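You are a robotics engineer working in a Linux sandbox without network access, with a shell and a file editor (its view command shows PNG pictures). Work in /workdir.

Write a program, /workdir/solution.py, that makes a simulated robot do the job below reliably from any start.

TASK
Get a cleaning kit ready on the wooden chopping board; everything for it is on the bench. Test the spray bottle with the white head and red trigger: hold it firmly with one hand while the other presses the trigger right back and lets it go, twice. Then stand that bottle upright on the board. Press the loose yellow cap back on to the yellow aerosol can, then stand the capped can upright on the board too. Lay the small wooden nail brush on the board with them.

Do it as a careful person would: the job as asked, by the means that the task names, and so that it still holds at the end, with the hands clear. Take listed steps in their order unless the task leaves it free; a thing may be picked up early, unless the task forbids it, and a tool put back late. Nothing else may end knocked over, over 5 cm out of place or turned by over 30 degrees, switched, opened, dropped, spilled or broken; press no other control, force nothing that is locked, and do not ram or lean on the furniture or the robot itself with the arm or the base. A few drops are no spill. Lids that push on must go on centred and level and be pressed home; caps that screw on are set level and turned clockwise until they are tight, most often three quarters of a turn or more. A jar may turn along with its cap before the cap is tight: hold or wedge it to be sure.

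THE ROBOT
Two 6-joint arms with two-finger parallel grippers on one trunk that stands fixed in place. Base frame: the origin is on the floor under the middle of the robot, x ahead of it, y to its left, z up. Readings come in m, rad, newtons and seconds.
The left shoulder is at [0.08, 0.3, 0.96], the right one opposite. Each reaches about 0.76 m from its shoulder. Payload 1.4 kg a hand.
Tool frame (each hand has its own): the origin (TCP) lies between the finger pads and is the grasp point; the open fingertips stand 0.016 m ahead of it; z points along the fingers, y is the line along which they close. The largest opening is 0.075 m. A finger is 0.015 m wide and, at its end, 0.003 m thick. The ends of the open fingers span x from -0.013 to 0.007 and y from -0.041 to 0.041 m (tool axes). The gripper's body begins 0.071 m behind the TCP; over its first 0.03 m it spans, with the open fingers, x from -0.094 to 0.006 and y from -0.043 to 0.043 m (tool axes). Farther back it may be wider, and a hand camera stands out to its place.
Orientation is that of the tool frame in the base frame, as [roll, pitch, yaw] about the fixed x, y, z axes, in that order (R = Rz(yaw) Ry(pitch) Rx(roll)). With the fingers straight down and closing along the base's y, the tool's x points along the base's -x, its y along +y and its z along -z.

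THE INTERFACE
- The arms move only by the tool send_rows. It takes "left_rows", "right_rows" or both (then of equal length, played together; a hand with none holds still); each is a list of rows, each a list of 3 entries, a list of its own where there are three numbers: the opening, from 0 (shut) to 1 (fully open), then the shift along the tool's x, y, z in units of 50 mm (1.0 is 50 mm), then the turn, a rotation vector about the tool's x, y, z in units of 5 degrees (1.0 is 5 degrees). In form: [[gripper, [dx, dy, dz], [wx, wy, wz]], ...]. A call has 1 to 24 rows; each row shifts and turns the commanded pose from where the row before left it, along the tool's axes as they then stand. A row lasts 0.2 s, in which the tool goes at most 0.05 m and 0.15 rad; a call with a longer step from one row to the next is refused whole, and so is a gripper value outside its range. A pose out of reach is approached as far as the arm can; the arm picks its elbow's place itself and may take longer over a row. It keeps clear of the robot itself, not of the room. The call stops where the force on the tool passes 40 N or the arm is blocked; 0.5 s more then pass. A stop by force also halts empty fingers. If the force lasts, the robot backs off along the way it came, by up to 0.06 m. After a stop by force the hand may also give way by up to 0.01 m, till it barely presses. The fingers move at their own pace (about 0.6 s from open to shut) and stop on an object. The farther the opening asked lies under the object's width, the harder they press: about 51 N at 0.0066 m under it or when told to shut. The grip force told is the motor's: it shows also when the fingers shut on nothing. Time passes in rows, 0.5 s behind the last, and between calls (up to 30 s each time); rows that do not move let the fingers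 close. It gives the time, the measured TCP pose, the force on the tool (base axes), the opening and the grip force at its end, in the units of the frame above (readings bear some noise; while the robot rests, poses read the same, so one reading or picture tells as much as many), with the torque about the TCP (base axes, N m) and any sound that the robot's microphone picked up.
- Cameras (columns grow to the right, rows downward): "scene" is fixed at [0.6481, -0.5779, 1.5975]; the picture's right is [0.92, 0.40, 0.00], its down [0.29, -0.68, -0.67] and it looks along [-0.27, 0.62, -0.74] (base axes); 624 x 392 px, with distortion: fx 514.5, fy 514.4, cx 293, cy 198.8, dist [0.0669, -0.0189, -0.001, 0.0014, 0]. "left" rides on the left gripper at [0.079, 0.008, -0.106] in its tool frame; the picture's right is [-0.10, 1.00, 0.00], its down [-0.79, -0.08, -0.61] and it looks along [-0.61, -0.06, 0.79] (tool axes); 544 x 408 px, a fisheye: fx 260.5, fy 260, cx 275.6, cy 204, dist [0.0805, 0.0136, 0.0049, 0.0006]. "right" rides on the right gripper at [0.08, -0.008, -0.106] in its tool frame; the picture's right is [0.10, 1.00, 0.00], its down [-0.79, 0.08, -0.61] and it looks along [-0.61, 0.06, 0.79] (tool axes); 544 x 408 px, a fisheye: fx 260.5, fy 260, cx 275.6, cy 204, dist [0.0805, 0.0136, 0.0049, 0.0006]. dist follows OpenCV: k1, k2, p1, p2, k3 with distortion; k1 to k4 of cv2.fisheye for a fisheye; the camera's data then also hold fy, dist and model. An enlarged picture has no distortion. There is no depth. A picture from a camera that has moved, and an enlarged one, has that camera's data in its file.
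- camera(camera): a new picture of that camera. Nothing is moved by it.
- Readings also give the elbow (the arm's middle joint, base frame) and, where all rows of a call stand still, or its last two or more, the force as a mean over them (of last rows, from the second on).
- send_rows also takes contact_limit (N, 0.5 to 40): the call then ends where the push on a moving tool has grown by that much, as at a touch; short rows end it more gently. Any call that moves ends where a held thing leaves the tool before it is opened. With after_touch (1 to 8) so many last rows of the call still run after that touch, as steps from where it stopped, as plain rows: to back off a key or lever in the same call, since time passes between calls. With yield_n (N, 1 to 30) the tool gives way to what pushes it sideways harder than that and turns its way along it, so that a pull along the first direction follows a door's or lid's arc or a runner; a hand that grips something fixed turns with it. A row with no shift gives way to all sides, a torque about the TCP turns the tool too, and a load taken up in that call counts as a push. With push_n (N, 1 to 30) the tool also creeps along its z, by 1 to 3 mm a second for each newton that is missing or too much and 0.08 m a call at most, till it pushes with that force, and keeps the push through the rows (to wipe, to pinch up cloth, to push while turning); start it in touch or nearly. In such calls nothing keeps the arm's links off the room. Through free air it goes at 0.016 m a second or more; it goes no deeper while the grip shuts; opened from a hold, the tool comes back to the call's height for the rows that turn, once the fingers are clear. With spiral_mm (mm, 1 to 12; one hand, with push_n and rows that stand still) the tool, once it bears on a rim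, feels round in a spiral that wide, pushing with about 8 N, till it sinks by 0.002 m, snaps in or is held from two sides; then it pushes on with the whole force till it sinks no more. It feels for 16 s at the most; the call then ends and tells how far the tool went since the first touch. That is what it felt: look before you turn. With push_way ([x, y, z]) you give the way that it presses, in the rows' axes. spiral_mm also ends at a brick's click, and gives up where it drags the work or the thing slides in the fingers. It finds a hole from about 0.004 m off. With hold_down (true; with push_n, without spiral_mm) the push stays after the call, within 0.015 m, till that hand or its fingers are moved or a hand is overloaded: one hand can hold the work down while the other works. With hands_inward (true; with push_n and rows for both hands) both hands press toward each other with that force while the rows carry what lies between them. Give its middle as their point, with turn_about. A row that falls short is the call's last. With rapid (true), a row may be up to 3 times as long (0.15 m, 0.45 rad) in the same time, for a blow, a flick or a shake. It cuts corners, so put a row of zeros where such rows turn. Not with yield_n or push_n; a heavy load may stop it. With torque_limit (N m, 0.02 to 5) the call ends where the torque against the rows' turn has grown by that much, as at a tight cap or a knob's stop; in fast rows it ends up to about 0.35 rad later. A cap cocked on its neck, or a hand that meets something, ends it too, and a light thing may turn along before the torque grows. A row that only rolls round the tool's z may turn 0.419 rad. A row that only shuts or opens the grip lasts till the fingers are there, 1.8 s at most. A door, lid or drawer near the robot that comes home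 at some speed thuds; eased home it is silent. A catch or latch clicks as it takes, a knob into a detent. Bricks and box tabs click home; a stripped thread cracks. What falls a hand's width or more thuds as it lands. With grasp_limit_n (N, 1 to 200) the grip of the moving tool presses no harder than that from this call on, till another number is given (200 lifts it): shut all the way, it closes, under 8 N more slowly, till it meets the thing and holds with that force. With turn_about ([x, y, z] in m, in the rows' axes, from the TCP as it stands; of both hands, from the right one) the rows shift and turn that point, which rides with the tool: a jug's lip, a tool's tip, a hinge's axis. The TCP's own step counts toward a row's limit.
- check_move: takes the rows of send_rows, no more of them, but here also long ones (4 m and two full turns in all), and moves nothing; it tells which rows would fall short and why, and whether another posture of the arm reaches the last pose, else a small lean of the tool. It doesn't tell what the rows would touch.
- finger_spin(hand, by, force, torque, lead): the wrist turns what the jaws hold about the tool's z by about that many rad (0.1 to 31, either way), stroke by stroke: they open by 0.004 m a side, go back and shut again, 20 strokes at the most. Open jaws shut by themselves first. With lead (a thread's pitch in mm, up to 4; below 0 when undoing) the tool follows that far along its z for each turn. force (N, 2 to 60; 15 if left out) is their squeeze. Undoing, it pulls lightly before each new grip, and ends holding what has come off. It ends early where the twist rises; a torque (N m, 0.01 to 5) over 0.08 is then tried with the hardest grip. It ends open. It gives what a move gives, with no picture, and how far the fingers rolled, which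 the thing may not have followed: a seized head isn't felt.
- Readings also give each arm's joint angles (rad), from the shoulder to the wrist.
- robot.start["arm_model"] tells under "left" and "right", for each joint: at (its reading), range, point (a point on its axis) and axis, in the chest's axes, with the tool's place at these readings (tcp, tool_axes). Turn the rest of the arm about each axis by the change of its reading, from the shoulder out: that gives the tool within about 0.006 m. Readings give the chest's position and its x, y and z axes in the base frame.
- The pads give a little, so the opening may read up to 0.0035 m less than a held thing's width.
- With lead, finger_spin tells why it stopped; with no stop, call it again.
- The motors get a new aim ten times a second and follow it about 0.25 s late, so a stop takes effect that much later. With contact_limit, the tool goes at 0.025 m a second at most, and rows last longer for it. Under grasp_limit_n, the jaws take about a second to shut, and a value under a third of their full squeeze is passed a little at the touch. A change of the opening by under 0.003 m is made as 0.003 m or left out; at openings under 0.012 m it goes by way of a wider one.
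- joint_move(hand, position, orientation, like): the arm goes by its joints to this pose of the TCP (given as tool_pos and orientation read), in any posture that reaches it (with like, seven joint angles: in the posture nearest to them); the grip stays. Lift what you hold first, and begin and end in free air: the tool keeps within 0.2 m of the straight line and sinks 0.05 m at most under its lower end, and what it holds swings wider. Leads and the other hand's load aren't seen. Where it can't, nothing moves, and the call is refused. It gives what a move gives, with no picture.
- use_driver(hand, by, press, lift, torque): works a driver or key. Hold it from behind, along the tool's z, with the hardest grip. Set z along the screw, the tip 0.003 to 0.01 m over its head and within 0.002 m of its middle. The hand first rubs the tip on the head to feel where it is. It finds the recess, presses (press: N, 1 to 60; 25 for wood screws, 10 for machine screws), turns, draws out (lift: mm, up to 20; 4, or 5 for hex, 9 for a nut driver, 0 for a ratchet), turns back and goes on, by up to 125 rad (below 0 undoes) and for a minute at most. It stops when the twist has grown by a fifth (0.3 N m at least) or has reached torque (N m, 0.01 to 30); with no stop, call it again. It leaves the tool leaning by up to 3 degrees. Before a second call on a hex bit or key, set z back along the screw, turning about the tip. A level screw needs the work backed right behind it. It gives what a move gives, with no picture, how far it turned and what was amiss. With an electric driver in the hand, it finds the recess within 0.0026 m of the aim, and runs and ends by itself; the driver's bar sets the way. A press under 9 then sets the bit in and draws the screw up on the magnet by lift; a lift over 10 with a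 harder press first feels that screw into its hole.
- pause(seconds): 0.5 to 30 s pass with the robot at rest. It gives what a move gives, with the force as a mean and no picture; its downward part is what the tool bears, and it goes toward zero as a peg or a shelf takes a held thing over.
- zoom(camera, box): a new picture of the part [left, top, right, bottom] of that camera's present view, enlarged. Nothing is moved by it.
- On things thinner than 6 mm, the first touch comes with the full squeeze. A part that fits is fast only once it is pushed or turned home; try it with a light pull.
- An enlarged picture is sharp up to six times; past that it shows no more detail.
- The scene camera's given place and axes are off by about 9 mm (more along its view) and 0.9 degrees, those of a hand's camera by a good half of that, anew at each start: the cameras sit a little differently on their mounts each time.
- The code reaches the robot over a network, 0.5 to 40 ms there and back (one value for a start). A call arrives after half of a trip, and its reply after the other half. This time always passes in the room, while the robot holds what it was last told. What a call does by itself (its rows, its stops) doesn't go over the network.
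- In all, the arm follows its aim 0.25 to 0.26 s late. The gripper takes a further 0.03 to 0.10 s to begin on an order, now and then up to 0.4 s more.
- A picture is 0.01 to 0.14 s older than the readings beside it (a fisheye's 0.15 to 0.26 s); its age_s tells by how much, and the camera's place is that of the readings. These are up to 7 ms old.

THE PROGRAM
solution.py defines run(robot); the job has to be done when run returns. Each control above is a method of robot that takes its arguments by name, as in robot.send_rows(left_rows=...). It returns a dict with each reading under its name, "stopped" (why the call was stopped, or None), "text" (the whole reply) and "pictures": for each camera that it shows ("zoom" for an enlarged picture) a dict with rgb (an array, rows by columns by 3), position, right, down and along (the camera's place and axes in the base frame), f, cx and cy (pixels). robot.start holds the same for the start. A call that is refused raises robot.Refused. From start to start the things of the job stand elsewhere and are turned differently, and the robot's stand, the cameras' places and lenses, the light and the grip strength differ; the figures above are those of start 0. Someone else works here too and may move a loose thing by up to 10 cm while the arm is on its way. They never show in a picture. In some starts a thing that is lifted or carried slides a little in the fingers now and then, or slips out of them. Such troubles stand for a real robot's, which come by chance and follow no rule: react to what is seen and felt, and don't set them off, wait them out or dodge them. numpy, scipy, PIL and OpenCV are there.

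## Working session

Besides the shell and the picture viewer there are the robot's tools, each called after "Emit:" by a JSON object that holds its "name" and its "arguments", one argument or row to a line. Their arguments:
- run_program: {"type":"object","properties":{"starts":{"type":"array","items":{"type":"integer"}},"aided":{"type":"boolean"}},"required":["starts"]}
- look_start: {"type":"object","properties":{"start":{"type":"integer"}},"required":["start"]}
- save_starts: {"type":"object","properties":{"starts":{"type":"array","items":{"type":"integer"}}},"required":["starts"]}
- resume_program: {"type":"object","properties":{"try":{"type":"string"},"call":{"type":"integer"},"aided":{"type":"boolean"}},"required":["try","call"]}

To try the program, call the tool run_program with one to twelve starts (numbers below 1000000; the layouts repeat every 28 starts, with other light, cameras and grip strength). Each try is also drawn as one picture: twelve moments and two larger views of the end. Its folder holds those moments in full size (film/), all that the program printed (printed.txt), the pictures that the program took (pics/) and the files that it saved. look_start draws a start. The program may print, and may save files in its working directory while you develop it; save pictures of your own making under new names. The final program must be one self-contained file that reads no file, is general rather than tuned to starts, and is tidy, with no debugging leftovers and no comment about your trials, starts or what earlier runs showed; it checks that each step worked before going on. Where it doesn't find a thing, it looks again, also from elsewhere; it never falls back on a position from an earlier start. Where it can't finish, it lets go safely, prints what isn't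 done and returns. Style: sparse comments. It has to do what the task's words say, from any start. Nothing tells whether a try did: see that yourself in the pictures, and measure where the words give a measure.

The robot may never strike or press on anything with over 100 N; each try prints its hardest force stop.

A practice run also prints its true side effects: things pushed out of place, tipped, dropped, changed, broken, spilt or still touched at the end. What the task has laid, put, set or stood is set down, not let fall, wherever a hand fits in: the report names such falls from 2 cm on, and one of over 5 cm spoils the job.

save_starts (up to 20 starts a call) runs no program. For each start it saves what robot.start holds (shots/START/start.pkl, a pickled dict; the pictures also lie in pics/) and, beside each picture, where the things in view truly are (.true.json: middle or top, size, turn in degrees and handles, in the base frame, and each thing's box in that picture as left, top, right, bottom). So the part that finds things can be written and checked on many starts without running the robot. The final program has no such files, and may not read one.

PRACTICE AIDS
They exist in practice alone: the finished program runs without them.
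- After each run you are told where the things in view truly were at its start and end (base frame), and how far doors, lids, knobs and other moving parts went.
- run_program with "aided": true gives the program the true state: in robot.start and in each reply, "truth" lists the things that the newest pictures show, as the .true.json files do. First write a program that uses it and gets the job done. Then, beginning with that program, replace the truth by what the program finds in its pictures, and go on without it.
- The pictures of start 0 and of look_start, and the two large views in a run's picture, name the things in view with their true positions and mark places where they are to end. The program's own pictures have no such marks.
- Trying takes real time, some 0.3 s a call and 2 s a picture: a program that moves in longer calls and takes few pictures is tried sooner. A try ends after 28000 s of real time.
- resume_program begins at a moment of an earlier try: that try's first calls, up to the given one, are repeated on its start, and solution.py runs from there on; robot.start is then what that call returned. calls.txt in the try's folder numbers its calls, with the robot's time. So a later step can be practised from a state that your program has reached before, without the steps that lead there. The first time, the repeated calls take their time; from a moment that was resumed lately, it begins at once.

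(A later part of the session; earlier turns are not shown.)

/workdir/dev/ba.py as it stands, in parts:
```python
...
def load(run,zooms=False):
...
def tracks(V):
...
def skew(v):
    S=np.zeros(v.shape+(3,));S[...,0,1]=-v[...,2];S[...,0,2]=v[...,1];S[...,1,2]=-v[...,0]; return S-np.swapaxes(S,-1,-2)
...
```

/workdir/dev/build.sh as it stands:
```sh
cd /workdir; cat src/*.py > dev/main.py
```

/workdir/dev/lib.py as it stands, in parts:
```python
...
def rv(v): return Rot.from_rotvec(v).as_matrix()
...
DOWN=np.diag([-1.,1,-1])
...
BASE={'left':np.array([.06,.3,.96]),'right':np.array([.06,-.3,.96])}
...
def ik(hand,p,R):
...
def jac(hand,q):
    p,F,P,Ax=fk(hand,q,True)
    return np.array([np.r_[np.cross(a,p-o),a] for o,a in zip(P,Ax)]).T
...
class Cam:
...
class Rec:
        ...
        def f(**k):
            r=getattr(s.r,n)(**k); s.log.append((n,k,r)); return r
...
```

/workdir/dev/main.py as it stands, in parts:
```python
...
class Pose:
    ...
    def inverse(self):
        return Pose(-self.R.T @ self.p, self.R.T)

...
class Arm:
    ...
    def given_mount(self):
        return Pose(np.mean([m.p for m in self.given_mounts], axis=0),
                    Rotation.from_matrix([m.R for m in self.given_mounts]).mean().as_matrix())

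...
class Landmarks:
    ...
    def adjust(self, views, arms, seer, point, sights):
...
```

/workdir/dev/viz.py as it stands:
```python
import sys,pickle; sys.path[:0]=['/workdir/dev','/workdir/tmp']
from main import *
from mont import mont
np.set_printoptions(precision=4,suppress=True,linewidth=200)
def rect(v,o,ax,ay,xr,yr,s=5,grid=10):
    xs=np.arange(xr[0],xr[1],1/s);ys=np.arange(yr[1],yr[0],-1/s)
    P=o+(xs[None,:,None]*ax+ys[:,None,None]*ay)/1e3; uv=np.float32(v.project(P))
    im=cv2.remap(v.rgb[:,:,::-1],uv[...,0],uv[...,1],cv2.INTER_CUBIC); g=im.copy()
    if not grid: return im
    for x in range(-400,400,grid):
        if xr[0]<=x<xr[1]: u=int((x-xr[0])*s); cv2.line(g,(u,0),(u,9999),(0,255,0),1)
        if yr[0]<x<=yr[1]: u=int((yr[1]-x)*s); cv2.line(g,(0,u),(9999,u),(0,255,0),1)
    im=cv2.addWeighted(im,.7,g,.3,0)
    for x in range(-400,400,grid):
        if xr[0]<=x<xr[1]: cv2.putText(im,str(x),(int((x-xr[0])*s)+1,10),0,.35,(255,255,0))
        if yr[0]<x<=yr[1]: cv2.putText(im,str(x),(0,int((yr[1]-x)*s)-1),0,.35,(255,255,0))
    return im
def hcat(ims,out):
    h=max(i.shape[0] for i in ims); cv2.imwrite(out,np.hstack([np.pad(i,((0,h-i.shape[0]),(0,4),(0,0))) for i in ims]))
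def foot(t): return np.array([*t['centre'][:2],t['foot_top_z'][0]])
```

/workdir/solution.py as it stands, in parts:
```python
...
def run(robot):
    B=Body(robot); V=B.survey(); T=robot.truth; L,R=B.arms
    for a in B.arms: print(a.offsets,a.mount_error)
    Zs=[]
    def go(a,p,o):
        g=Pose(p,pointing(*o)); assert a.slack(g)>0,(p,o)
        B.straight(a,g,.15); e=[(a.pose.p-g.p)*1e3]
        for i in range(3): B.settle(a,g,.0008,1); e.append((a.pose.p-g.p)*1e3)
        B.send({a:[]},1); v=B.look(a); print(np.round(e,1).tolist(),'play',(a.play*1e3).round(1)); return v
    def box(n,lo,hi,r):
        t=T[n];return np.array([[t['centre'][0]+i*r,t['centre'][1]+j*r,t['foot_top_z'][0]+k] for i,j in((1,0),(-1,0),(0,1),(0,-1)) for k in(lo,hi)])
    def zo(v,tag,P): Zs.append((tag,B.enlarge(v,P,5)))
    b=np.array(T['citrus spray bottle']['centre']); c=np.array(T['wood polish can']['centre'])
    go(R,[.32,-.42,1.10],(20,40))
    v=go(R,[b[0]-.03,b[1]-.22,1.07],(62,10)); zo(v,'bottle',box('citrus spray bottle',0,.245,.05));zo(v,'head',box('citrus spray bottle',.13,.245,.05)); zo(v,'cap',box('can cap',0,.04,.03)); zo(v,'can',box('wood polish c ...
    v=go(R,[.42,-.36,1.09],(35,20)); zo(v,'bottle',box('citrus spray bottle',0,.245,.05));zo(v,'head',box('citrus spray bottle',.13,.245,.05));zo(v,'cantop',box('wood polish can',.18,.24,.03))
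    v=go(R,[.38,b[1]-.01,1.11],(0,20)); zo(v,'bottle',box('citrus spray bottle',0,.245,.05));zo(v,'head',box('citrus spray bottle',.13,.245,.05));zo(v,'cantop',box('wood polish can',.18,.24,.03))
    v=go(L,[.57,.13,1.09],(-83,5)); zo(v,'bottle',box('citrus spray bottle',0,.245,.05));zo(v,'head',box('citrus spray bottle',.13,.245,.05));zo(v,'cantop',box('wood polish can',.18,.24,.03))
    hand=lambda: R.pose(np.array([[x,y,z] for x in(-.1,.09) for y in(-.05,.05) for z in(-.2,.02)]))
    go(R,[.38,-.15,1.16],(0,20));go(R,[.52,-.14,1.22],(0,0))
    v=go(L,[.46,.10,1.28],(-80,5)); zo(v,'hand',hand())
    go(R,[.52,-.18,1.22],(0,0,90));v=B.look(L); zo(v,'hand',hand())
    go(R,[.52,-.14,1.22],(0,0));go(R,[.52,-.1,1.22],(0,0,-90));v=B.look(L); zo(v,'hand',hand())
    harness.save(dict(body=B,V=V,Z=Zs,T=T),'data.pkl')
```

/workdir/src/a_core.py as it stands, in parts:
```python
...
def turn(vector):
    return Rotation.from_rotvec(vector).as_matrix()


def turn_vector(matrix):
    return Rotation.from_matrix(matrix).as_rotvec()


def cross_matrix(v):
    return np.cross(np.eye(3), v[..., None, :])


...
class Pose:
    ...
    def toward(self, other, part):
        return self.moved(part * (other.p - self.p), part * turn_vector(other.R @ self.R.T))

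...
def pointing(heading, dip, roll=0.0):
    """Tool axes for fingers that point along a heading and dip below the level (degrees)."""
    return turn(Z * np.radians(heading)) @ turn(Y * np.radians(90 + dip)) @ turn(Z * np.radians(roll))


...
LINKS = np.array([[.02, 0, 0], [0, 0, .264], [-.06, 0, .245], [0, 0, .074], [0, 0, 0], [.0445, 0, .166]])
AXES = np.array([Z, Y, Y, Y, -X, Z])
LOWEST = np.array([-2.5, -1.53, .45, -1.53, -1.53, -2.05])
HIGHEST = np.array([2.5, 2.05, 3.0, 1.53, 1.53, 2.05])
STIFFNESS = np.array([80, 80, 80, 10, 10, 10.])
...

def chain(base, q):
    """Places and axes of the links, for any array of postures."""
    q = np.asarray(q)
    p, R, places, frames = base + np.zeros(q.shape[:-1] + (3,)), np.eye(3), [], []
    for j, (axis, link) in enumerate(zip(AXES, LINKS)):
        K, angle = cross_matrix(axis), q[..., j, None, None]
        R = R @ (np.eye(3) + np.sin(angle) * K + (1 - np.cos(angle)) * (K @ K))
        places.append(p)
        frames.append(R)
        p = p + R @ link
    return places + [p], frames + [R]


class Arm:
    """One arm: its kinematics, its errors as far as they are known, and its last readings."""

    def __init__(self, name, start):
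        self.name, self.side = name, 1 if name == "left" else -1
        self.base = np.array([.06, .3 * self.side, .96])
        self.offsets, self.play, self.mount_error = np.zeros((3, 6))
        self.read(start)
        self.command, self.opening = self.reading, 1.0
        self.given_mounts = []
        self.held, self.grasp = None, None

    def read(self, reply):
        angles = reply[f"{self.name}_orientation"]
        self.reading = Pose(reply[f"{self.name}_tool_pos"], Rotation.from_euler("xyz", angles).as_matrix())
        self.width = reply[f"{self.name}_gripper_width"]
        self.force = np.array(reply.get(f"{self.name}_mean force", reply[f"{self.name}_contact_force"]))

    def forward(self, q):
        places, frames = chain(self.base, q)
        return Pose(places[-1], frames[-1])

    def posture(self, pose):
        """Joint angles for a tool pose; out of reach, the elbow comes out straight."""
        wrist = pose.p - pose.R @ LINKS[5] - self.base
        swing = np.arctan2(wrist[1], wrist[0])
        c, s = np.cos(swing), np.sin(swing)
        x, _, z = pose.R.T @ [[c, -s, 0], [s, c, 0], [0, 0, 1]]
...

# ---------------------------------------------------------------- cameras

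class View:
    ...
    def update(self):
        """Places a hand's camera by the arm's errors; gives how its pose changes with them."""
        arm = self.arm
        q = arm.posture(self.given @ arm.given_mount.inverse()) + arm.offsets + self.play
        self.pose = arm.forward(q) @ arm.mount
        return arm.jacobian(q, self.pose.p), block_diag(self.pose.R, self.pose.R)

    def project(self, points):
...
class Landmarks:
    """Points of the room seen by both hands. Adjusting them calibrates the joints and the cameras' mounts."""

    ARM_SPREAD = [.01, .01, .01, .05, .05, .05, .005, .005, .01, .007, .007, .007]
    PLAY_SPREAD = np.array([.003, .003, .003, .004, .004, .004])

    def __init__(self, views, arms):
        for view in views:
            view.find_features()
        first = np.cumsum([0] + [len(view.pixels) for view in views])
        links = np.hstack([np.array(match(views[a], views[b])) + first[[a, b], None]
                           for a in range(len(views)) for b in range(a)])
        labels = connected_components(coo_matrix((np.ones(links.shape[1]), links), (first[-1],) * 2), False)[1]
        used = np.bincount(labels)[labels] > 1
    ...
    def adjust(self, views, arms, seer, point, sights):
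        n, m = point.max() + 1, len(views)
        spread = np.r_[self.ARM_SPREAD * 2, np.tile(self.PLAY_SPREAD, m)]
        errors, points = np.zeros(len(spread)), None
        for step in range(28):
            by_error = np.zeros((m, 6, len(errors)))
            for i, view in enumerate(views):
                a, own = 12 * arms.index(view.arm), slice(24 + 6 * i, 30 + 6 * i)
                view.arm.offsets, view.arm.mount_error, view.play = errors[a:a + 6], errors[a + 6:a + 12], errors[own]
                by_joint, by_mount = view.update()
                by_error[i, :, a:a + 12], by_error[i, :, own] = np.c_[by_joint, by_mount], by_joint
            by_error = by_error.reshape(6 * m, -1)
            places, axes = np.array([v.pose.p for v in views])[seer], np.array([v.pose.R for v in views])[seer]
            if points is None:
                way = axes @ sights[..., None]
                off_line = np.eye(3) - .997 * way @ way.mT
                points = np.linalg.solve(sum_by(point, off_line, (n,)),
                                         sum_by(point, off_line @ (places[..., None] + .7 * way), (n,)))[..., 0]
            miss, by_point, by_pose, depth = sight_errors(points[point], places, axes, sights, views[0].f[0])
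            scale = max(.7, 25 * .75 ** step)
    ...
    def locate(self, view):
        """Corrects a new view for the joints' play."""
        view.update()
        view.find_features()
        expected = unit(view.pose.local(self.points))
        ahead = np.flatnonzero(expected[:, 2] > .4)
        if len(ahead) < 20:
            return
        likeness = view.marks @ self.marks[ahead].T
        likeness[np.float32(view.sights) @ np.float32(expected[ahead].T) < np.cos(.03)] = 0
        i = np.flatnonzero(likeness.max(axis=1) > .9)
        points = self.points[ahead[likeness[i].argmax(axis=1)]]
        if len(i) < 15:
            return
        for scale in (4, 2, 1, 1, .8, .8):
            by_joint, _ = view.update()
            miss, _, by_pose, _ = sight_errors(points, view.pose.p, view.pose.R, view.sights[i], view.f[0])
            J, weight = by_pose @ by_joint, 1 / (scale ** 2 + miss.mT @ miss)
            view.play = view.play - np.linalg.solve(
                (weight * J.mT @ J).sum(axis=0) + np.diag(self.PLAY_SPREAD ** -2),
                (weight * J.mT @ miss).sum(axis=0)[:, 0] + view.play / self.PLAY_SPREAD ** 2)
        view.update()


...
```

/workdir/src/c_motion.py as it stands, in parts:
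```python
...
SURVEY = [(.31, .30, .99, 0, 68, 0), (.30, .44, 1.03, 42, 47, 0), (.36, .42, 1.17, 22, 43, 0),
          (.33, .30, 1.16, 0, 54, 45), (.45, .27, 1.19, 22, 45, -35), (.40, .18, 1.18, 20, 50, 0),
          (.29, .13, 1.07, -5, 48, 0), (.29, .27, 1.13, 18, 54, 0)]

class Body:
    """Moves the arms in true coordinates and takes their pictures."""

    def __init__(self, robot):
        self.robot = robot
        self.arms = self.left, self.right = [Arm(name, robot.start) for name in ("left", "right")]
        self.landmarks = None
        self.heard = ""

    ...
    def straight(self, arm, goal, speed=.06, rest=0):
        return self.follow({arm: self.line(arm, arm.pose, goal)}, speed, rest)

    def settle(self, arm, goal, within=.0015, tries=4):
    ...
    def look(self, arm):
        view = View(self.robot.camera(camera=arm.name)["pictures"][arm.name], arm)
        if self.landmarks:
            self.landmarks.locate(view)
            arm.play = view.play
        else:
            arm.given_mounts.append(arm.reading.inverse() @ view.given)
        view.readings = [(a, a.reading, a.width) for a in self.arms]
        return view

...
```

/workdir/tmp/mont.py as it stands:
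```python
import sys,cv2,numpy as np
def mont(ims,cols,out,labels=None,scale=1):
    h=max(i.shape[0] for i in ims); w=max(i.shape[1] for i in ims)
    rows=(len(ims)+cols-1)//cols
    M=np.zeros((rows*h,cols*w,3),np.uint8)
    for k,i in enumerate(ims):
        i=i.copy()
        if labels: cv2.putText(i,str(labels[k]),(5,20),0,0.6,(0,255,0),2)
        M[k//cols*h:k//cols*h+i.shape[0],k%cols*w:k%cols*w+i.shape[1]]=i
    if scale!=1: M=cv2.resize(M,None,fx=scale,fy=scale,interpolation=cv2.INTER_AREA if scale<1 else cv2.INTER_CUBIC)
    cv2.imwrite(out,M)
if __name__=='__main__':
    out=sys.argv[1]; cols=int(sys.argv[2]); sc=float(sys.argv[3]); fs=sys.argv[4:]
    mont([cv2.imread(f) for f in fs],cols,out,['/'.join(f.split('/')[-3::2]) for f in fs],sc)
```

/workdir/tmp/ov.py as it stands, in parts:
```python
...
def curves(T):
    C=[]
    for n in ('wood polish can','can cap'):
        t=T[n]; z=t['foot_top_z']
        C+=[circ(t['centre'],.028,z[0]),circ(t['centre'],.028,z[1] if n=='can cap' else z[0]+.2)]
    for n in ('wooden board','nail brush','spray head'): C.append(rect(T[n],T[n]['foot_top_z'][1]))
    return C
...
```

View /workdir/tmp/m0.png

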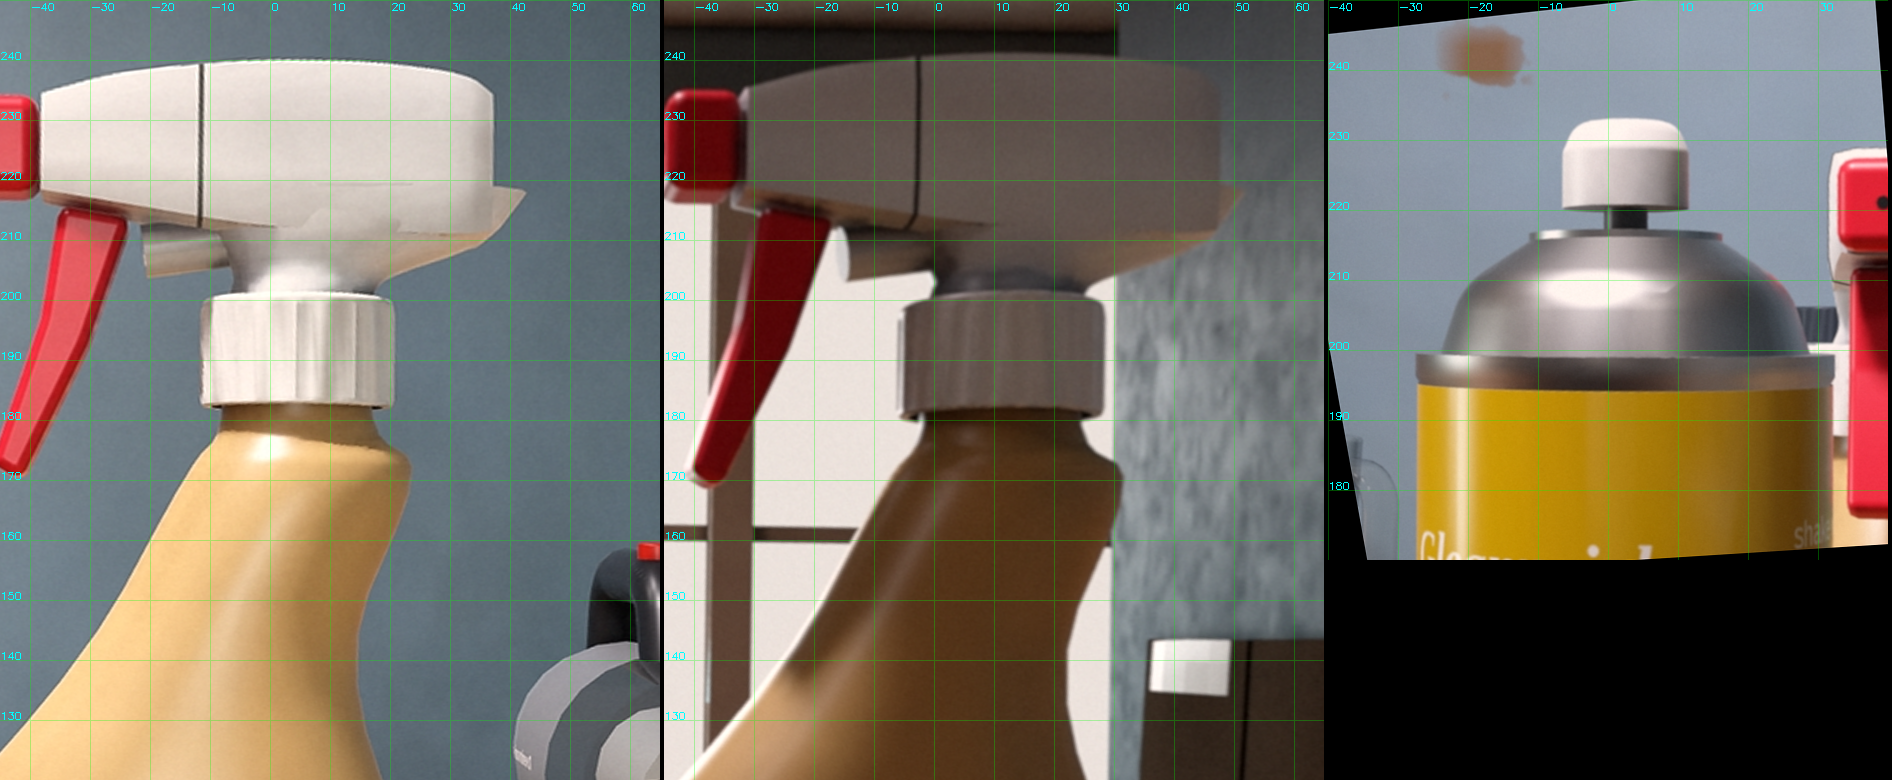

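View /workdir/tmp/m1.png

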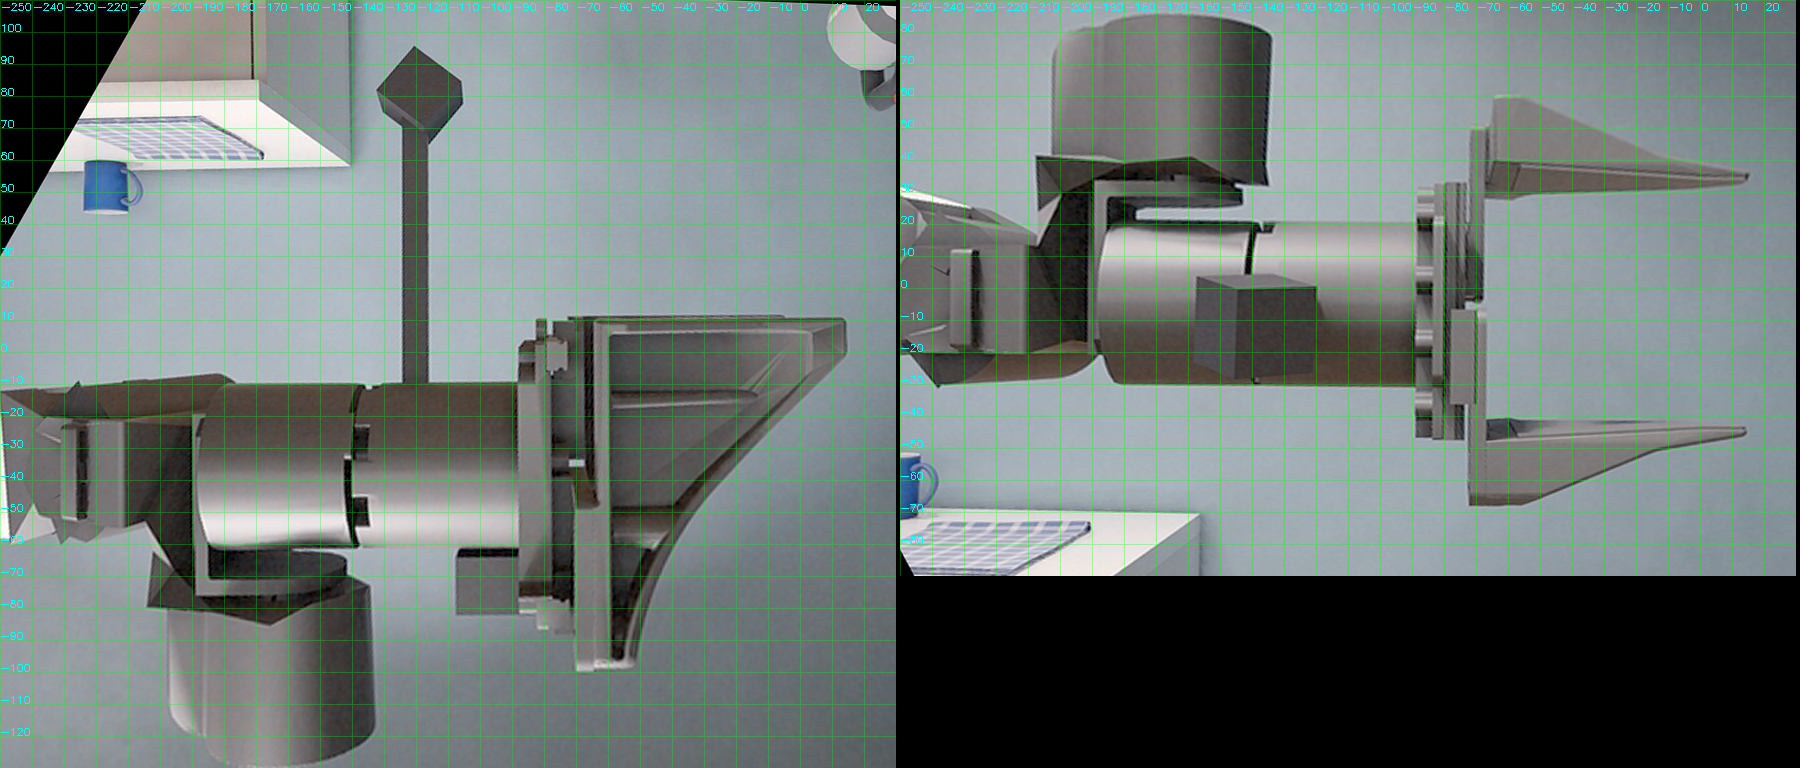

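```bash
cd /workdir; python3 - <<'E'
import sys; sys.path[:0]=['dev','tmp']
from viz import *
from ov import curves
d=pickle.load(open('runs/007_start4/data.pkl','rb'));T=d['T'];B=d['body']
ims=[]
for v in [d['V'][i] for i in (3,9,13,2,8,12)]+[d['Z'][i][1] for i in (2,0)]:
    im=v.rgb[:,:,::-1].copy()
    for P in curves(T): cv2.polylines(im,[(v.project(P)*16).astype(np.int32)],False,(255,0,0),1,16,4)
    ims.append(im[::-1,::-1][-408:])
mont(ims,4,'tmp/m0.png',None,.9)
for v in d['V']: print(v.arm.name,(v.play*1e3).round(1))
print(len(B.landmarks.points),len(B.landmarks.cloud))
E
```

```text
left [-4.1  0.8 -1.3 -0.7 -1.5 -2.9]
right [ 5.7  0.5  2.5 -5.2 -2.3  1.8]
left [-2.1  1.8  2.5 -3.5 -1.9 -0.1]
right [ 0.5  0.   0.6 -0.3 -2.  -2.4]
left [ 5.8  1.  -1.9  2.8 -2.6  0.2]
right [-3.1  0.2  0.1 -1.  -0.9  1.1]
left [ 0.3 -3.2 -1.   4.7 -1.   2.6]
right [-1.1 -1.3  0.2  0.4 -6.6  0.4]
left [ 1.3  1.4 -0.8  0.4  2.8 -2.4]
right [-1.   1.4 -0.5  2.2  1.2  1.7]
left [-0.1  0.6  2.  -1.6  1.3  1. ]
right [-2.4 -0.4  0.7 -0.3  3.2 -0.2]
left [ 0.2  1.4  0.9 -2.4  1.6  2.9]
right [-1.7  0.8 -1.   2.8  6.7 -1.2]
left [-3.  -3.1  0.6  0.6  1.4 -1. ]
right [ 1.6 -0.8 -2.5  1.9  0.7 -1.3]
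2263 355
```

View /workdir/tmp/m0.png

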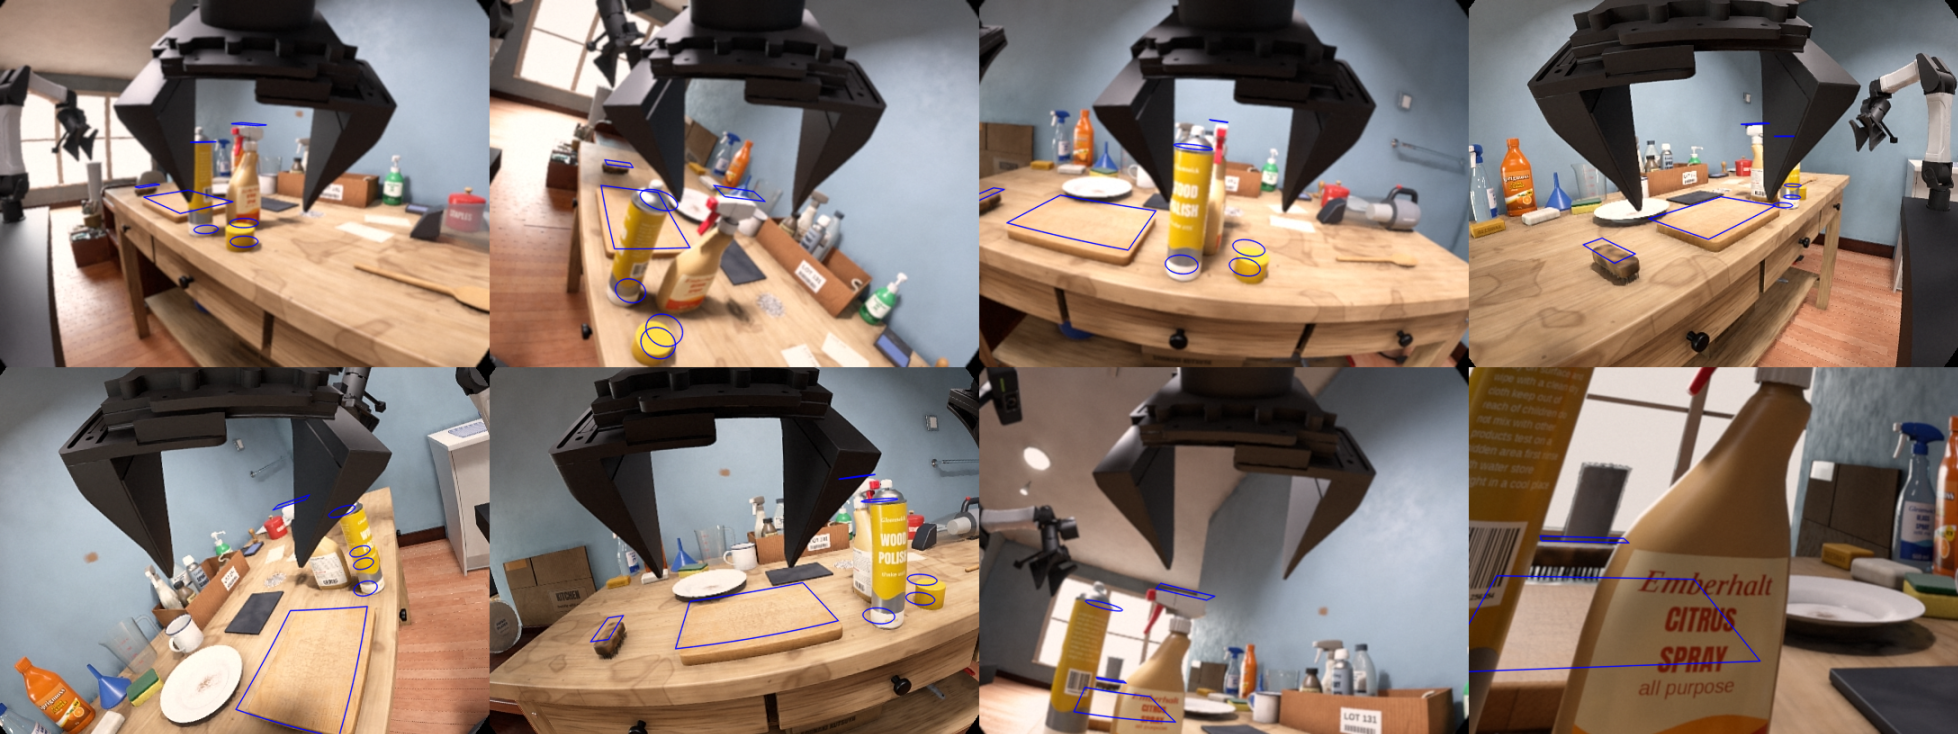

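```bash
cd /workdir; cat > tmp/base.py <<'E'
import sys; sys.path.insert(0,'/workdir/dev')
from ba import *
import main
def conv(v):
    c=Cam(dict(position=v.given.p,right=v.given.R[:,0],down=v.given.R[:,1],along=v.given.R[:,2],f=v.f[0],fy=v.f[1],cx=v.centre[0],cy=v.centre[1],model='fisheye',dist=v.dist,rgb=v.rgb))
    c.name=v.arm.name; t=v.given@v.arm.given_mount.inverse(); c.tool=(t.p,t.R); c.q=ik(c.name,*c.tool); c.w=.075; return c
d=pickle.load(open('runs/007_start4/data.pkl','rb')); V7=[conv(v) for v in d['V']+[d['Z'][2][1]]]
g=lambda run:[c for c in load(run)[1] if c.name!='scene' and c.w>.07]
for nm,V in (('4all',g('006_start4')+V7),('4new',V7[:-1]),('3',g('006_start3'))):
    view,pt,b,M=tracks(V); nv=len(V)
    P0=np.array([c.p for c in V]);R0=np.array([c.R for c in V])
    for bt,br,sag,mr in ((1e-6,1e-6,1e-6,.007),(.02,1e-6,1e-6,.007),(.02,1e-6,.02,.007),(.02,.01,.02,.007),(.02,1e-6,.02,.05)):
        G=np.zeros((nv,6,42+6*nv))
        for i,c in enumerate(V):
            o=21*(c.name=='left');J=jac(c.name,c.q);lev=-J[2].copy();J[:3]+=np.cross(J[3:].T,c.p-c.tool[0]).T
            G[i,:,o:o+6]=J;G[i,:3,o+6:o+9]=c.R;G[i,3:,o+9:o+12]=c.R
            G[i,:,o+12:o+18]=np.eye(6);G[i,:3,o+15:o+18]=-skew(c.p-BASE[c.name])
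            G[i,:,o+18:o+21]=J[:,1:4]*lev[1:4]
            G[i,:,42+6*i:48+6*i]=J
        def poses(x):
            d=G@x; return P0+d[:,:3],rv(d[:,3:])@R0
        sig=np.r_[([.015]*3+[.05]*3+[.005,.005,.01]+[mr]*3+[bt]*3+[br]*3+[sag]*3)*2,([.003]*6)*nv]
        x,X,e,sd=adjust(V,view,pt,b,poses,sig)
        print(nm,bt,br,sag,mr,'play',(x[42:].reshape(-1,6).std(0)*1e3).round(1),'chi',((x/sig)**2).sum().round(0))
        for h,o in (('right',0),('left',21)):
            y=x[o:o+21]; q=ik(h,np.array([.397,BASE[h][1],.886]),DOWN)
            print('  ',(y*1e3).round(0).astype(int),'home err',((jac(h,q)@y[:6])[:3]*1e3).round(0))
        if sag<.01 and bt>.01: print('  sd',(sd[:21]*1e3).round(1))
E
python3 tmp/base.py
```

```text
4all 1e-06 1e-06 1e-06 0.007 play [2.8 2.4 1.8 2.2 2.4 1.5] chi 143.0
   [-18   3   5  73   9 -21   5  -1 -14   3   5   2   0   0   0   0   0   0   0   0   0] home err [-19.  -6.   1.]
   [-20   8   2  52  15  41  -4  -1   5  -4  -1   1   0   0   0   0   0   0   0   0   0] home err [-14.  -2.  -1.]
4all 0.02 1e-06 1e-06 0.007 play [2.8 1.7 1.7 1.8 2.3 1.6] chi 120.0
   [ -8   1   3  77   7 -24   4  -1 -13   1   7   3  22   3   9   0   0   0   0   0   0] home err [-19.  -3.   2.]
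   [-2  6 -1 57 15 44 -3 -1  5 -6 -3  0 14 -4  8  0  0  0  0  0  0] home err [-14.   4.   1.]
  sd [2.2 1.5 2.8 2.3 1.3 6.9 0.9 0.6 0.5 1.3 4.3 5.4 1.3 1.  0.9 0.  0.  0.  0.  0.  0. ]
4all 0.02 1e-06 0.02 0.007 play [2.8 1.5 1.6 1.5 2.3 1.5] chi 113.0
   [ -7  -3   4  73   7 -24   4  -1 -13   1   7   4  22   2  10   0   0   0  17   0  33] home err [-19.  -2.   3.]
   [-2  4 -1 55 15 43 -3 -1  5 -5 -3  0 13 -4  8  0  0  0  9  2  9] home err [-13.   4.   1.]
4all 0.02 0.01 0.02 0.007 play [2.6 1.2 1.5 1.3 1.5 1.5] chi 89.0
   [ -7  -4   2  74   6 -24   4   0 -13  -3   6   3  19   5   5   1   5  -3   9   4  28] home err [-18.  -2.   4.]
   [-3  7 -1 55 15 43 -4 -2  5 -2 -4  0 13 -1  5  0 -9 -2 13  1 13] home err [-14.   3.   0.]
4all 0.02 1e-06 0.02 0.05 play [2.8 1.6 1.6 1.5 2.3 1.5] chi 109.0
   [ -8  -3   4  73   6  -2   1  -1 -13   1  21 -14  22   2  10   0   0   0  16   0  33] home err [-19.  -2.   3.]
   [ -2   4  -1  55  15  20   0  -1   5  -5 -17  19  13  -4   8   0   0   0   9   2   9] home err [-13.   3.   1.]
4new 1e-06 1e-06 1e-06 0.007 play [2.4 1.2 1.5 2.2 2.6 1.4] chi 54.0
   [-21   2   5  75   7 -22   4  -1 -14   2   6   3   0   0   0   0   0   0   0   0   0] home err [-20.  -7.   2.]
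   [-21   7   9  47  14  42  -4  -1   4  -4  -3   0   0   0   0   0   0   0   0   0   0] home err [-14.  -3.  -2.]
4new 0.02 1e-06 1e-06 0.007 play [2.3 0.7 1.6 1.9 2.4 1.4] chi 46.0
   [  0   0   4  78   5 -25   4  -1 -14   1   6   3   8   2   1   0   0   0   0   0   0] home err [-20.  -0.   3.]
   [ 5  5  5 52 12 43 -4  0  4 -5 -3  0 -7 -4 -1  0  0  0  0  0  0] home err [-14.   6.  -0.]
  sd [8.  3.  6.1 4.9 2.2 7.1 1.  1.5 1.4 1.8 4.4 5.5 5.7 6.3 5.3 0.  0.  0.  0.  0.  0. ]
4new 0.02 1e-06 0.02 0.007 play [2.3 0.6 1.6 1.8 2.5 1.4] chi 46.0
   [  0   1   5  76   5 -25   4  -1 -14   1   7   3   8   2   1   0   0   0  -2  -1  14] home err [-20.  -0.   2.]
   [ 5  3  6 51 12 42 -4  0  4 -5 -3  0 -7 -4 -1  0  0  0  8 -1  4] home err [-14.   5.   0.]
4new 0.02 0.01 0.02 0.007 play [2.1 0.6 1.5 1.7 1.4 1.4] chi 37.0
   [  0  -1   6  74   5 -26   4   0 -15  -2   6   3   7   2   0   3   5   0  -4   1  16] home err [-19.  -0.   3.]
   [ 3  5  4 54 13 42 -4 -2  5 -2 -3  0 -6 -4  0  2 -8  1 11 -1  2] home err [-15.   5.  -0.]
4new 0.02 1e-06 0.02 0.05 play [2.3 0.6 1.6 1.8 2.5 1.4] chi 43.0
   [  0   1   4  77   5  -6   1  -1 -14   1  19 -12   7   2   2   0   0   0  -2  -1  15] home err [-20.   1.   2.]
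   [  5   3   6  51  12  18  -1   0   4  -5 -18  19  -7  -4  -1   0   0   0   8  -1   4] home err [-14.   4.   0.]
3 1e-06 1e-06 1e-06 0.007 play [2.1 1.7 1.6 1.9 1.4 1.2] chi 49.0
   [ -5   0   2   4  -2 -39   0   0   2  -3  -5  -5   0   0   0   0   0   0   0   0   0] home err [-2. -4. -0.]
   [  2   0   1 -12 -30 -42  -2   2  -1  -4  11   8   0   0   0   0   0   0   0   0   0] home err [ 3. -6. -1.]
3 0.02 1e-06 1e-06 0.007 play [2.1 1.1 1.5 1.8 1.3 1.2] chi 43.0
   [ -5  -1   2   5  -5 -43  -1   0   2  -4  -3  -4   5   8  -4   0   0   0   0   0   0] home err [-2. -4.  0.]
   [  9  -1  -1  -9 -30 -40   0   3   0  -6  10   7   3   2  -7   0   0   0   0   0   0] home err [ 3. -4.  0.]
  sd [6.4 2.2 3.6 3.5 2.1 7.1 1.3 1.  0.7 2.1 4.4 5.5 3.8 4.1 3.5 0.  0.  0.  0.  0.  0. ]
3 0.02 1e-06 0.02 0.007 play [2.1 1.  1.4 1.6 1.2 1.1] chi 41.0
   [ -5  -4   6   3  -4 -43   0   0   2  -4  -3  -4   6   7  -4   0   0   0  11  -9  23] home err [-2. -4.  0.]
   [  9  -1  -1 -11 -30 -40   0   3   0  -5  10   7   3   2  -6   0   0   0   2   3   8] home err [ 3. -4.  0.]
3 0.02 0.01 0.02 0.007 play [1.9 1.  1.4 1.6 1.1 1.1] chi 38.0
   [ -4  -5   4   4  -3 -42  -1   0   2  -6  -4  -4   5   7  -4  -1   4  -1  10  -7  19] home err [-2. -4.  1.]
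   [  6  -1   1 -12 -32 -40   0   3   0  -3  10   6   3   2  -6   1  -3   3   6   1  10] home err [ 3. -5. -0.]
3 0.02 1e-06 0.02 0.05 play [2.1 1.  1.4 1.6 1.3 1.1] chi 36.0
   [ -5  -4   6   3  -4 -28  -2   0   2  -4   5 -15   6   7  -4   0   0   0  11  -9  22] home err [-2. -4.  0.]
   [  8  -1  -1 -10 -31 -30  -2   3   0  -6  17  -1   3   2  -7   0   0   0   1   3   7] home err [ 3. -4.  0.]
```

```bash
cd /workdir; python3 - <<'E'
import re
s=open('src/a_core.py').read()
a=s.index('def chain(base, q):'); b=s.index('# ---------------------------------------------------------------- cameras')
s=s[:a]+'''def chain(base, q):
    """Places and axes of the links, for any array of postures."""
    q = np.asarray(q)
    p, R, places, frames = base.p + np.zeros(q.shape[:-1] + (3,)), base.R, [], []
    for j, (K, link) in enumerate(zip(cross_matrix(AXES), LINKS)):
        angle = q[..., j, None, None]
        R = R @ (np.eye(3) + np.sin(angle) * K + (1 - np.cos(angle)) * (K @ K))
        places.append(p)
        frames.append(R)
        p = p + R @ link
    return places + [p], frames + [R]


def tool_pose(base, q):
    places, frames = chain(base, q)
    return Pose(places[-1], frames[-1])


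def posture(base, tool):
    """Joint angles for a tool pose; out of reach, the elbow comes out straight."""
    tool = base.inverse() @ tool
    wrist = tool(-LINKS[5])
    swing = np.arctan2(wrist[1], wrist[0])
    c, s = np.cos(swing), np.sin(swing)
    x, _, z = tool.R.T @ [[c, -s, 0], [s, c, 0], [0, 0, 1]]
    dip = np.arctan2(-z[2], z[0])
    x0 = np.array([-np.sin(dip), 0, -np.cos(dip)])
    out = np.hypot(*wrist[:2]) - LINKS[0, 0] - LINKS[3, 2] * np.cos(dip)
    up = wrist[2] + LINKS[3, 2] * np.sin(dip)
    upper, fore = np.linalg.norm(LINKS[1:3], axis=1)
    bend = np.arccos(np.clip((out ** 2 + up ** 2 - upper ** 2 - fore ** 2) / (2 * upper * fore), -1, 1))
    shoulder = np.arctan2(out, up) - np.arctan2(fore * np.sin(bend), upper + fore * np.cos(bend))
    elbow = bend - np.arctan2(LINKS[2, 0], LINKS[2, 2])
    return np.array([swing, shoulder, elbow, dip + np.pi / 2 - shoulder - elbow,
                     np.arcsin(np.clip(z[1], -1, 1)), np.arctan2(np.cross(x0, x) @ z, x0 @ x)])


def jacobian(base, q, point):
    places, frames = chain(base, q)
    axes = np.array([R @ axis for R, axis in zip(frames, AXES)])
    return np.c_[np.cross(axes, point - np.array(places[:6])), axes].T


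class Arm:
    """One arm: its errors as far as they are known, its last readings, and what it holds."""

    # joint zeros, the camera's mount (shift, turn), the whole arm about its first tool position (shift, turn)
    ERROR_SPREAD = [.005] * 3 + [.045] * 3 + [.004, .004, .008] + [.006] * 3 + [.003] * 3 + [.006] * 3

    def __init__(self, name, start):
        self.name, self.side = name, 1 if name == "left" else -1
        shoulder = np.array(start["arm_model"][name]["point"][0]) * [1, 1, 0]
        self.given_base = Pose(shoulder + np.round(start["chest position"], 2))
        self.read(start)
        self.command, self.opening = self.reading, 1.0
        self.anchor = self.reading.p
        self.anchor_by_joint = jacobian(self.given_base, posture(self.given_base, self.reading), self.anchor)[:3]
        self.play = np.zeros(6)
        self.set_errors(np.zeros(len(self.ERROR_SPREAD)))
        self.given_mount, self.pictures = Pose(), 0
        self.held, self.grasp = None, None

    def set_errors(self, errors):
        self.offsets, (mount_shift, mount_turn, shift, tilt) = errors[:6], errors[6:].reshape(4, 3)
        self.mount_error = Pose(mount_shift, turn(mount_turn))
        anchor = self.anchor + shift - self.anchor_by_joint @ self.offsets
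        self.base = Pose(anchor, turn(tilt)) @ Pose(-self.anchor) @ self.given_base

    def read(self, reply):
        angles = reply[f"{self.name}_orientation"]
        self.reading = Pose(reply[f"{self.name}_tool_pos"], Rotation.from_euler("xyz", angles).as_matrix())
        self.width = reply[f"{self.name}_gripper_width"]

    def note_mount(self, camera):
        self.pictures += 1
        self.given_mount = self.given_mount.toward(self.reading.inverse() @ camera, 1 / self.pictures)

    def forward(self, q):
        return tool_pose(self.base, q)

    def posture(self, pose):
        return posture(self.base, pose)

    def slack(self, q):
        """How far the nearest joint stays from its end; below zero the posture is out of reach."""
        return np.minimum(q - self.offsets - LOWEST, HIGHEST + self.offsets - q).min(axis=-1)

    def aim_for(self, q):
        return tool_pose(self.given_base, np.clip(q - self.offsets - self.play, LOWEST, HIGHEST))

    @property
    def aimed(self):
        return posture(self.given_base, self.command) + self.offsets + self.play

    @property
    def q(self):
        return posture(self.given_base, self.reading) + self.offsets + self.play

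    @property
    def pose(self):
        return self.forward(self.q)

    @property
    def mount(self):
        return self.given_mount @ self.mount_error

    def lean(self, q, push=(0, 0, 0)):
        """How far the soft joints must be aimed past q to bear the load and give this push."""
        tool = self.forward(q)
        torque = jacobian(self.base, q, tool.p)[:3].T @ push
        if self.held:
            middle = (tool @ self.grasp)(self.held.middle)
            torque = torque + jacobian(self.base, q, middle)[2] * self.held.weight
        return torque / STIFFNESS


'''+s[b:]
s=s.replace('''        q = arm.posture(self.given @ arm.given_mount.inverse()) + arm.offsets + self.play
        self.pose = arm.forward(q) @ arm.mount
        return arm.jacobian(q, self.pose.p), block_diag(self.pose.R, self.pose.R)
''','''        q = posture(arm.given_base, self.given @ arm.given_mount.inverse()) + arm.offsets + self.play
        self.pose = arm.forward(q) @ arm.mount
        by_play = jacobian(arm.base, q, self.pose.p)
        by_error = np.c_[by_play, block_diag(self.pose.R, self.pose.R), np.eye(6)]
        by_error[:3, :6] -= arm.anchor_by_joint
        by_error[:3, -3:] = cross_matrix(arm.anchor - self.pose.p)
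        return by_play, by_error
''')
s=s.replace('''    ARM_SPREAD = [.01, .01, .01, .05, .05, .05, .005, .005, .01, .007, .007, .007]
    PLAY_SPREAD = np.array([.003, .003, .003, .004, .004, .004])
''','''    PLAY_SPREAD = np.full(6, .003)
''')
s=s.replace('''        n, m = point.max() + 1, len(views)
        spread = np.r_[self.ARM_SPREAD * 2,''','''        n, m, k = point.max() + 1, len(views), len(Arm.ERROR_SPREAD)
        spread = np.r_[Arm.ERROR_SPREAD * 2,''')
s=s.replace('''            for i, view in enumerate(views):
                a, own = 12 * arms.index(view.arm), slice(24 + 6 * i, 30 + 6 * i)
                view.arm.offsets, view.arm.mount_error, view.play = errors[a:a + 6], errors[a + 6:a + 12], errors[own]
                by_joint, by_mount = view.update()
                by_error[i, :, a:a + 12], by_error[i, :, own] = np.c_[by_joint, by_mount], by_joint
''','''            for i, view in enumerate(views):
                of_arm, own = k * arms.index(view.arm) + np.arange(k), 2 * k + 6 * i + np.arange(6)
                view.arm.set_errors(errors[of_arm])
                view.play = errors[own]
                by_error[i][:, own], by_error[i][:, of_arm] = view.update()
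''')
s=s.replace("by_joint, _ = view.update()","by_play, _ = view.update()").replace("by_pose @ by_joint","by_pose @ by_play")
open('src/a_core.py','w').write(s)
s=open('src/c_motion.py').read()
s=s.replace("arm.given_mounts.append(arm.reading.inverse() @ view.given)","arm.note_mount(view.given)")
a=s.index('SURVEY');b=s.index('class Body')
s=s[:a]+'''SURVEY = [(.30, .30, .98, 0, 78, 0), (.30, .44, 1.03, 40, 45, 0), (.34, .50, 1.10, 10, 15, 0),
          (.36, .42, 1.17, 20, 42, 0), (.33, .30, 1.16, 0, 54, 45), (.52, .32, 1.22, 35, 22, 0),
          (.45, .27, 1.19, 22, 45, -35), (.40, .18, 1.18, 20, 50, 0), (.36, .12, 1.19, 0, 25, 0),
          (.29, .13, 1.07, -5, 48, 0), (.29, .27, 1.13, 18, 54, 0)]


'''+s[b:]
open('src/c_motion.py','w').write(s)
s=open('solution.py').read()
s=s.replace("print(a.offsets,a.mount_error)","print(a.offsets,a.mount_error.p,a.base.p,turn_vector(a.base.R))").replace("a.slack(g)","a.slack(a.posture(g))")
s=s.replace("for i in range(3): B.settle(a,g,.0008,1); e.append((a.pose.p-g.p)*1e3)","")
s=s.replace("    hand=lambda","""    v=go(L,[.57,.13,1.03],(-70,25)); zo(v,'bottle',box('citrus spray bottle',0,.245,.05));zo(v,'can',box('wood polish can',0,.1,.03))
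    go(R,[.38,-.33,1.1],(20,30));v=go(R,[.42,-.31,.935],(45,35));zo(v,'cap',box('can cap',0,.04,.03));zo(v,'can',box('wood polish can',0,.1,.03));go(R,[.38,-.33,1.1],(20,30))
    hand=lambda""")
open('solution.py','w').write(s)
E
sh dev/build.sh; cd dev; python3 - <<'E'
from main import *
import pickle
d=pickle.load(open('../shots/0/start.pkl','rb'));a=Arm('right',d);l=Arm('left',d)
print(a.given_base.p,l.base.p)
for x,y,z,i,dp,r in SURVEY+[(.57,.13,1.03,70,25,0),(.42,.31,.935,45,35,0)]:
    q=a.posture(Pose([x,-y,z],pointing(i,dp,r)));print(a.slack(q).round(2),q.round(2))
E
```

```text
[ 0.06 -0.3   0.96] [0.06 0.3  0.96]
0.4 [ 0.   -0.15  1.95  1.13  0.    0.  ]
0.11 [-0.84 -0.04  1.74  1.42  0.78 -1.53]
0.4 [-1.04 -0.26  2.01  0.47  1.13 -0.6 ]
0.11 [-0.62  0.    1.16  1.42  0.66 -0.77]
0.15 [-0.16 -0.23  1.38  1.38  0.09  0.66]
0.43 [-0.28  0.29  0.88  0.97  0.8  -0.43]
0.25 [ 0.07  0.13  0.97  1.28  0.22 -0.84]
0.15 [ 0.34  0.13  0.94  1.38  0.01 -0.01]
0.66 [ 0.82 -0.21  1.51  0.87 -0.72  0.42]
0.39 [ 0.86 -0.24  1.76  1.14 -0.57  0.8 ]
0.2 [ 0.06 -0.38  1.57  1.33  0.15 -0.2 ]
0.57 [ 0.1   0.58  1.17  0.64  0.96 -0.72]
0.72 [-0.3   0.    2.2   0.36  0.81 -0.83]
```

Emit:
{"name": "run_program", "arguments": {
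  "starts": [4],
  "aided": true
}}

```text
start 4: the program ran to its end; ended at 89 s after 100 calls; force stops 0; side effects: none; picture: runs/008_start4/film.png
truly, at the start (base frame, m): citrus spray bottle middle [0.579, -0.135, 0.958], turned 0.0 degrees; citrus spray trigger middle [0.563, -0.135, 1.056], turned to -0.0 degrees (shut 0.0, open 19.0); board top [0.551, 0.115, 0.88], turned -90.0 degrees; wood polish can middle [0.478, -0.104, 0.968], turned -109.0 degrees; nail brush middle [0.534, 0.395, 0.875], turned 6.0 degrees; can cap middle [0.493, -0.215, 0.878], turned -90.0 degrees; wooden board middle [0.551, 0.115, 0.869], turned -90.0 degrees; bench left drawer middle [0.612, 0.341, 0.733], slid to 0.0 (shut 0.0, open 0.32); wood polish button middle [0.478, -0.104, 1.086], slid to -0.0 (shut 0.0, open 0.003); wooden spoon middle [0.566, -0.535, 0.866], turned -90.0 degrees; spray head middle [0.591, -0.135, 0.988], turned 0.0 degrees; bench middle drawer middle [0.616, -0.109, 0.733], slid to 0.0 (shut 0.0, open 0.32); lot card middle [0.76, -0.368, 0.858], turned -101.0 degrees; bench right drawer middle [0.62, -0.559, 0.733], slid to 0.0 (shut 0.0, open 0.32); dinner plate middle [0.79, 0.217, 0.87], turned -90.0 degrees
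truly, at the end (base frame, m): citrus spray bottle middle [0.579, -0.135, 0.958], turned 0.0 degrees; citrus spray trigger middle [0.563, -0.135, 1.056], turned to -0.0 degrees (shut 0.0, open 19.0); board top [0.551, 0.115, 0.88], turned -90.0 degrees; wood polish can middle [0.478, -0.104, 0.968], turned -109.0 degrees; nail brush middle [0.534, 0.395, 0.875], turned 6.0 degrees; wood polish button middle [0.478, -0.104, 1.086], slid to -0.0 (shut 0.0, open 0.003); spray head middle [0.591, -0.135, 0.988], turned 0.0 degrees; can cap middle [0.493, -0.215, 0.878], turned -90.0 degrees; wooden board middle [0.551, 0.115, 0.869], turned -90.0 degrees
truly, parts that move: citrus spray trigger turns from 0 (shut) to 19 (open) degrees: -0 at the start, -0 to -0 on the way, -0 at the end; bench left drawer slides from 0 (shut) to 320 (open) mm: 0 at the start, 0 to 0 on the way, 0 at the end; wood polish button slides from 0 (shut) to 3 (open) mm: -0 at the start, -0 to -0 on the way, -0 at the end; bench middle drawer slides from 0 (shut) to 320 (open) mm: 0 at the start, 0 to 0 on the way, 0 at the end; bench right drawer slides from 0 (shut) to 320 (open) mm: 0 at the start, 0 to 0 on the way, 0 at the end
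 0.7  2.6  2.1  1.2 -1.2]
[[0.1, -0.5, -3.0]] play [-0.5  0.3  1.3  1.5 -0.3 -2.6]
[[-0.5, -0.5, -2.9]] play [-0.7 -1.   1.   1.8  0.8 -4.9]
real 157
```

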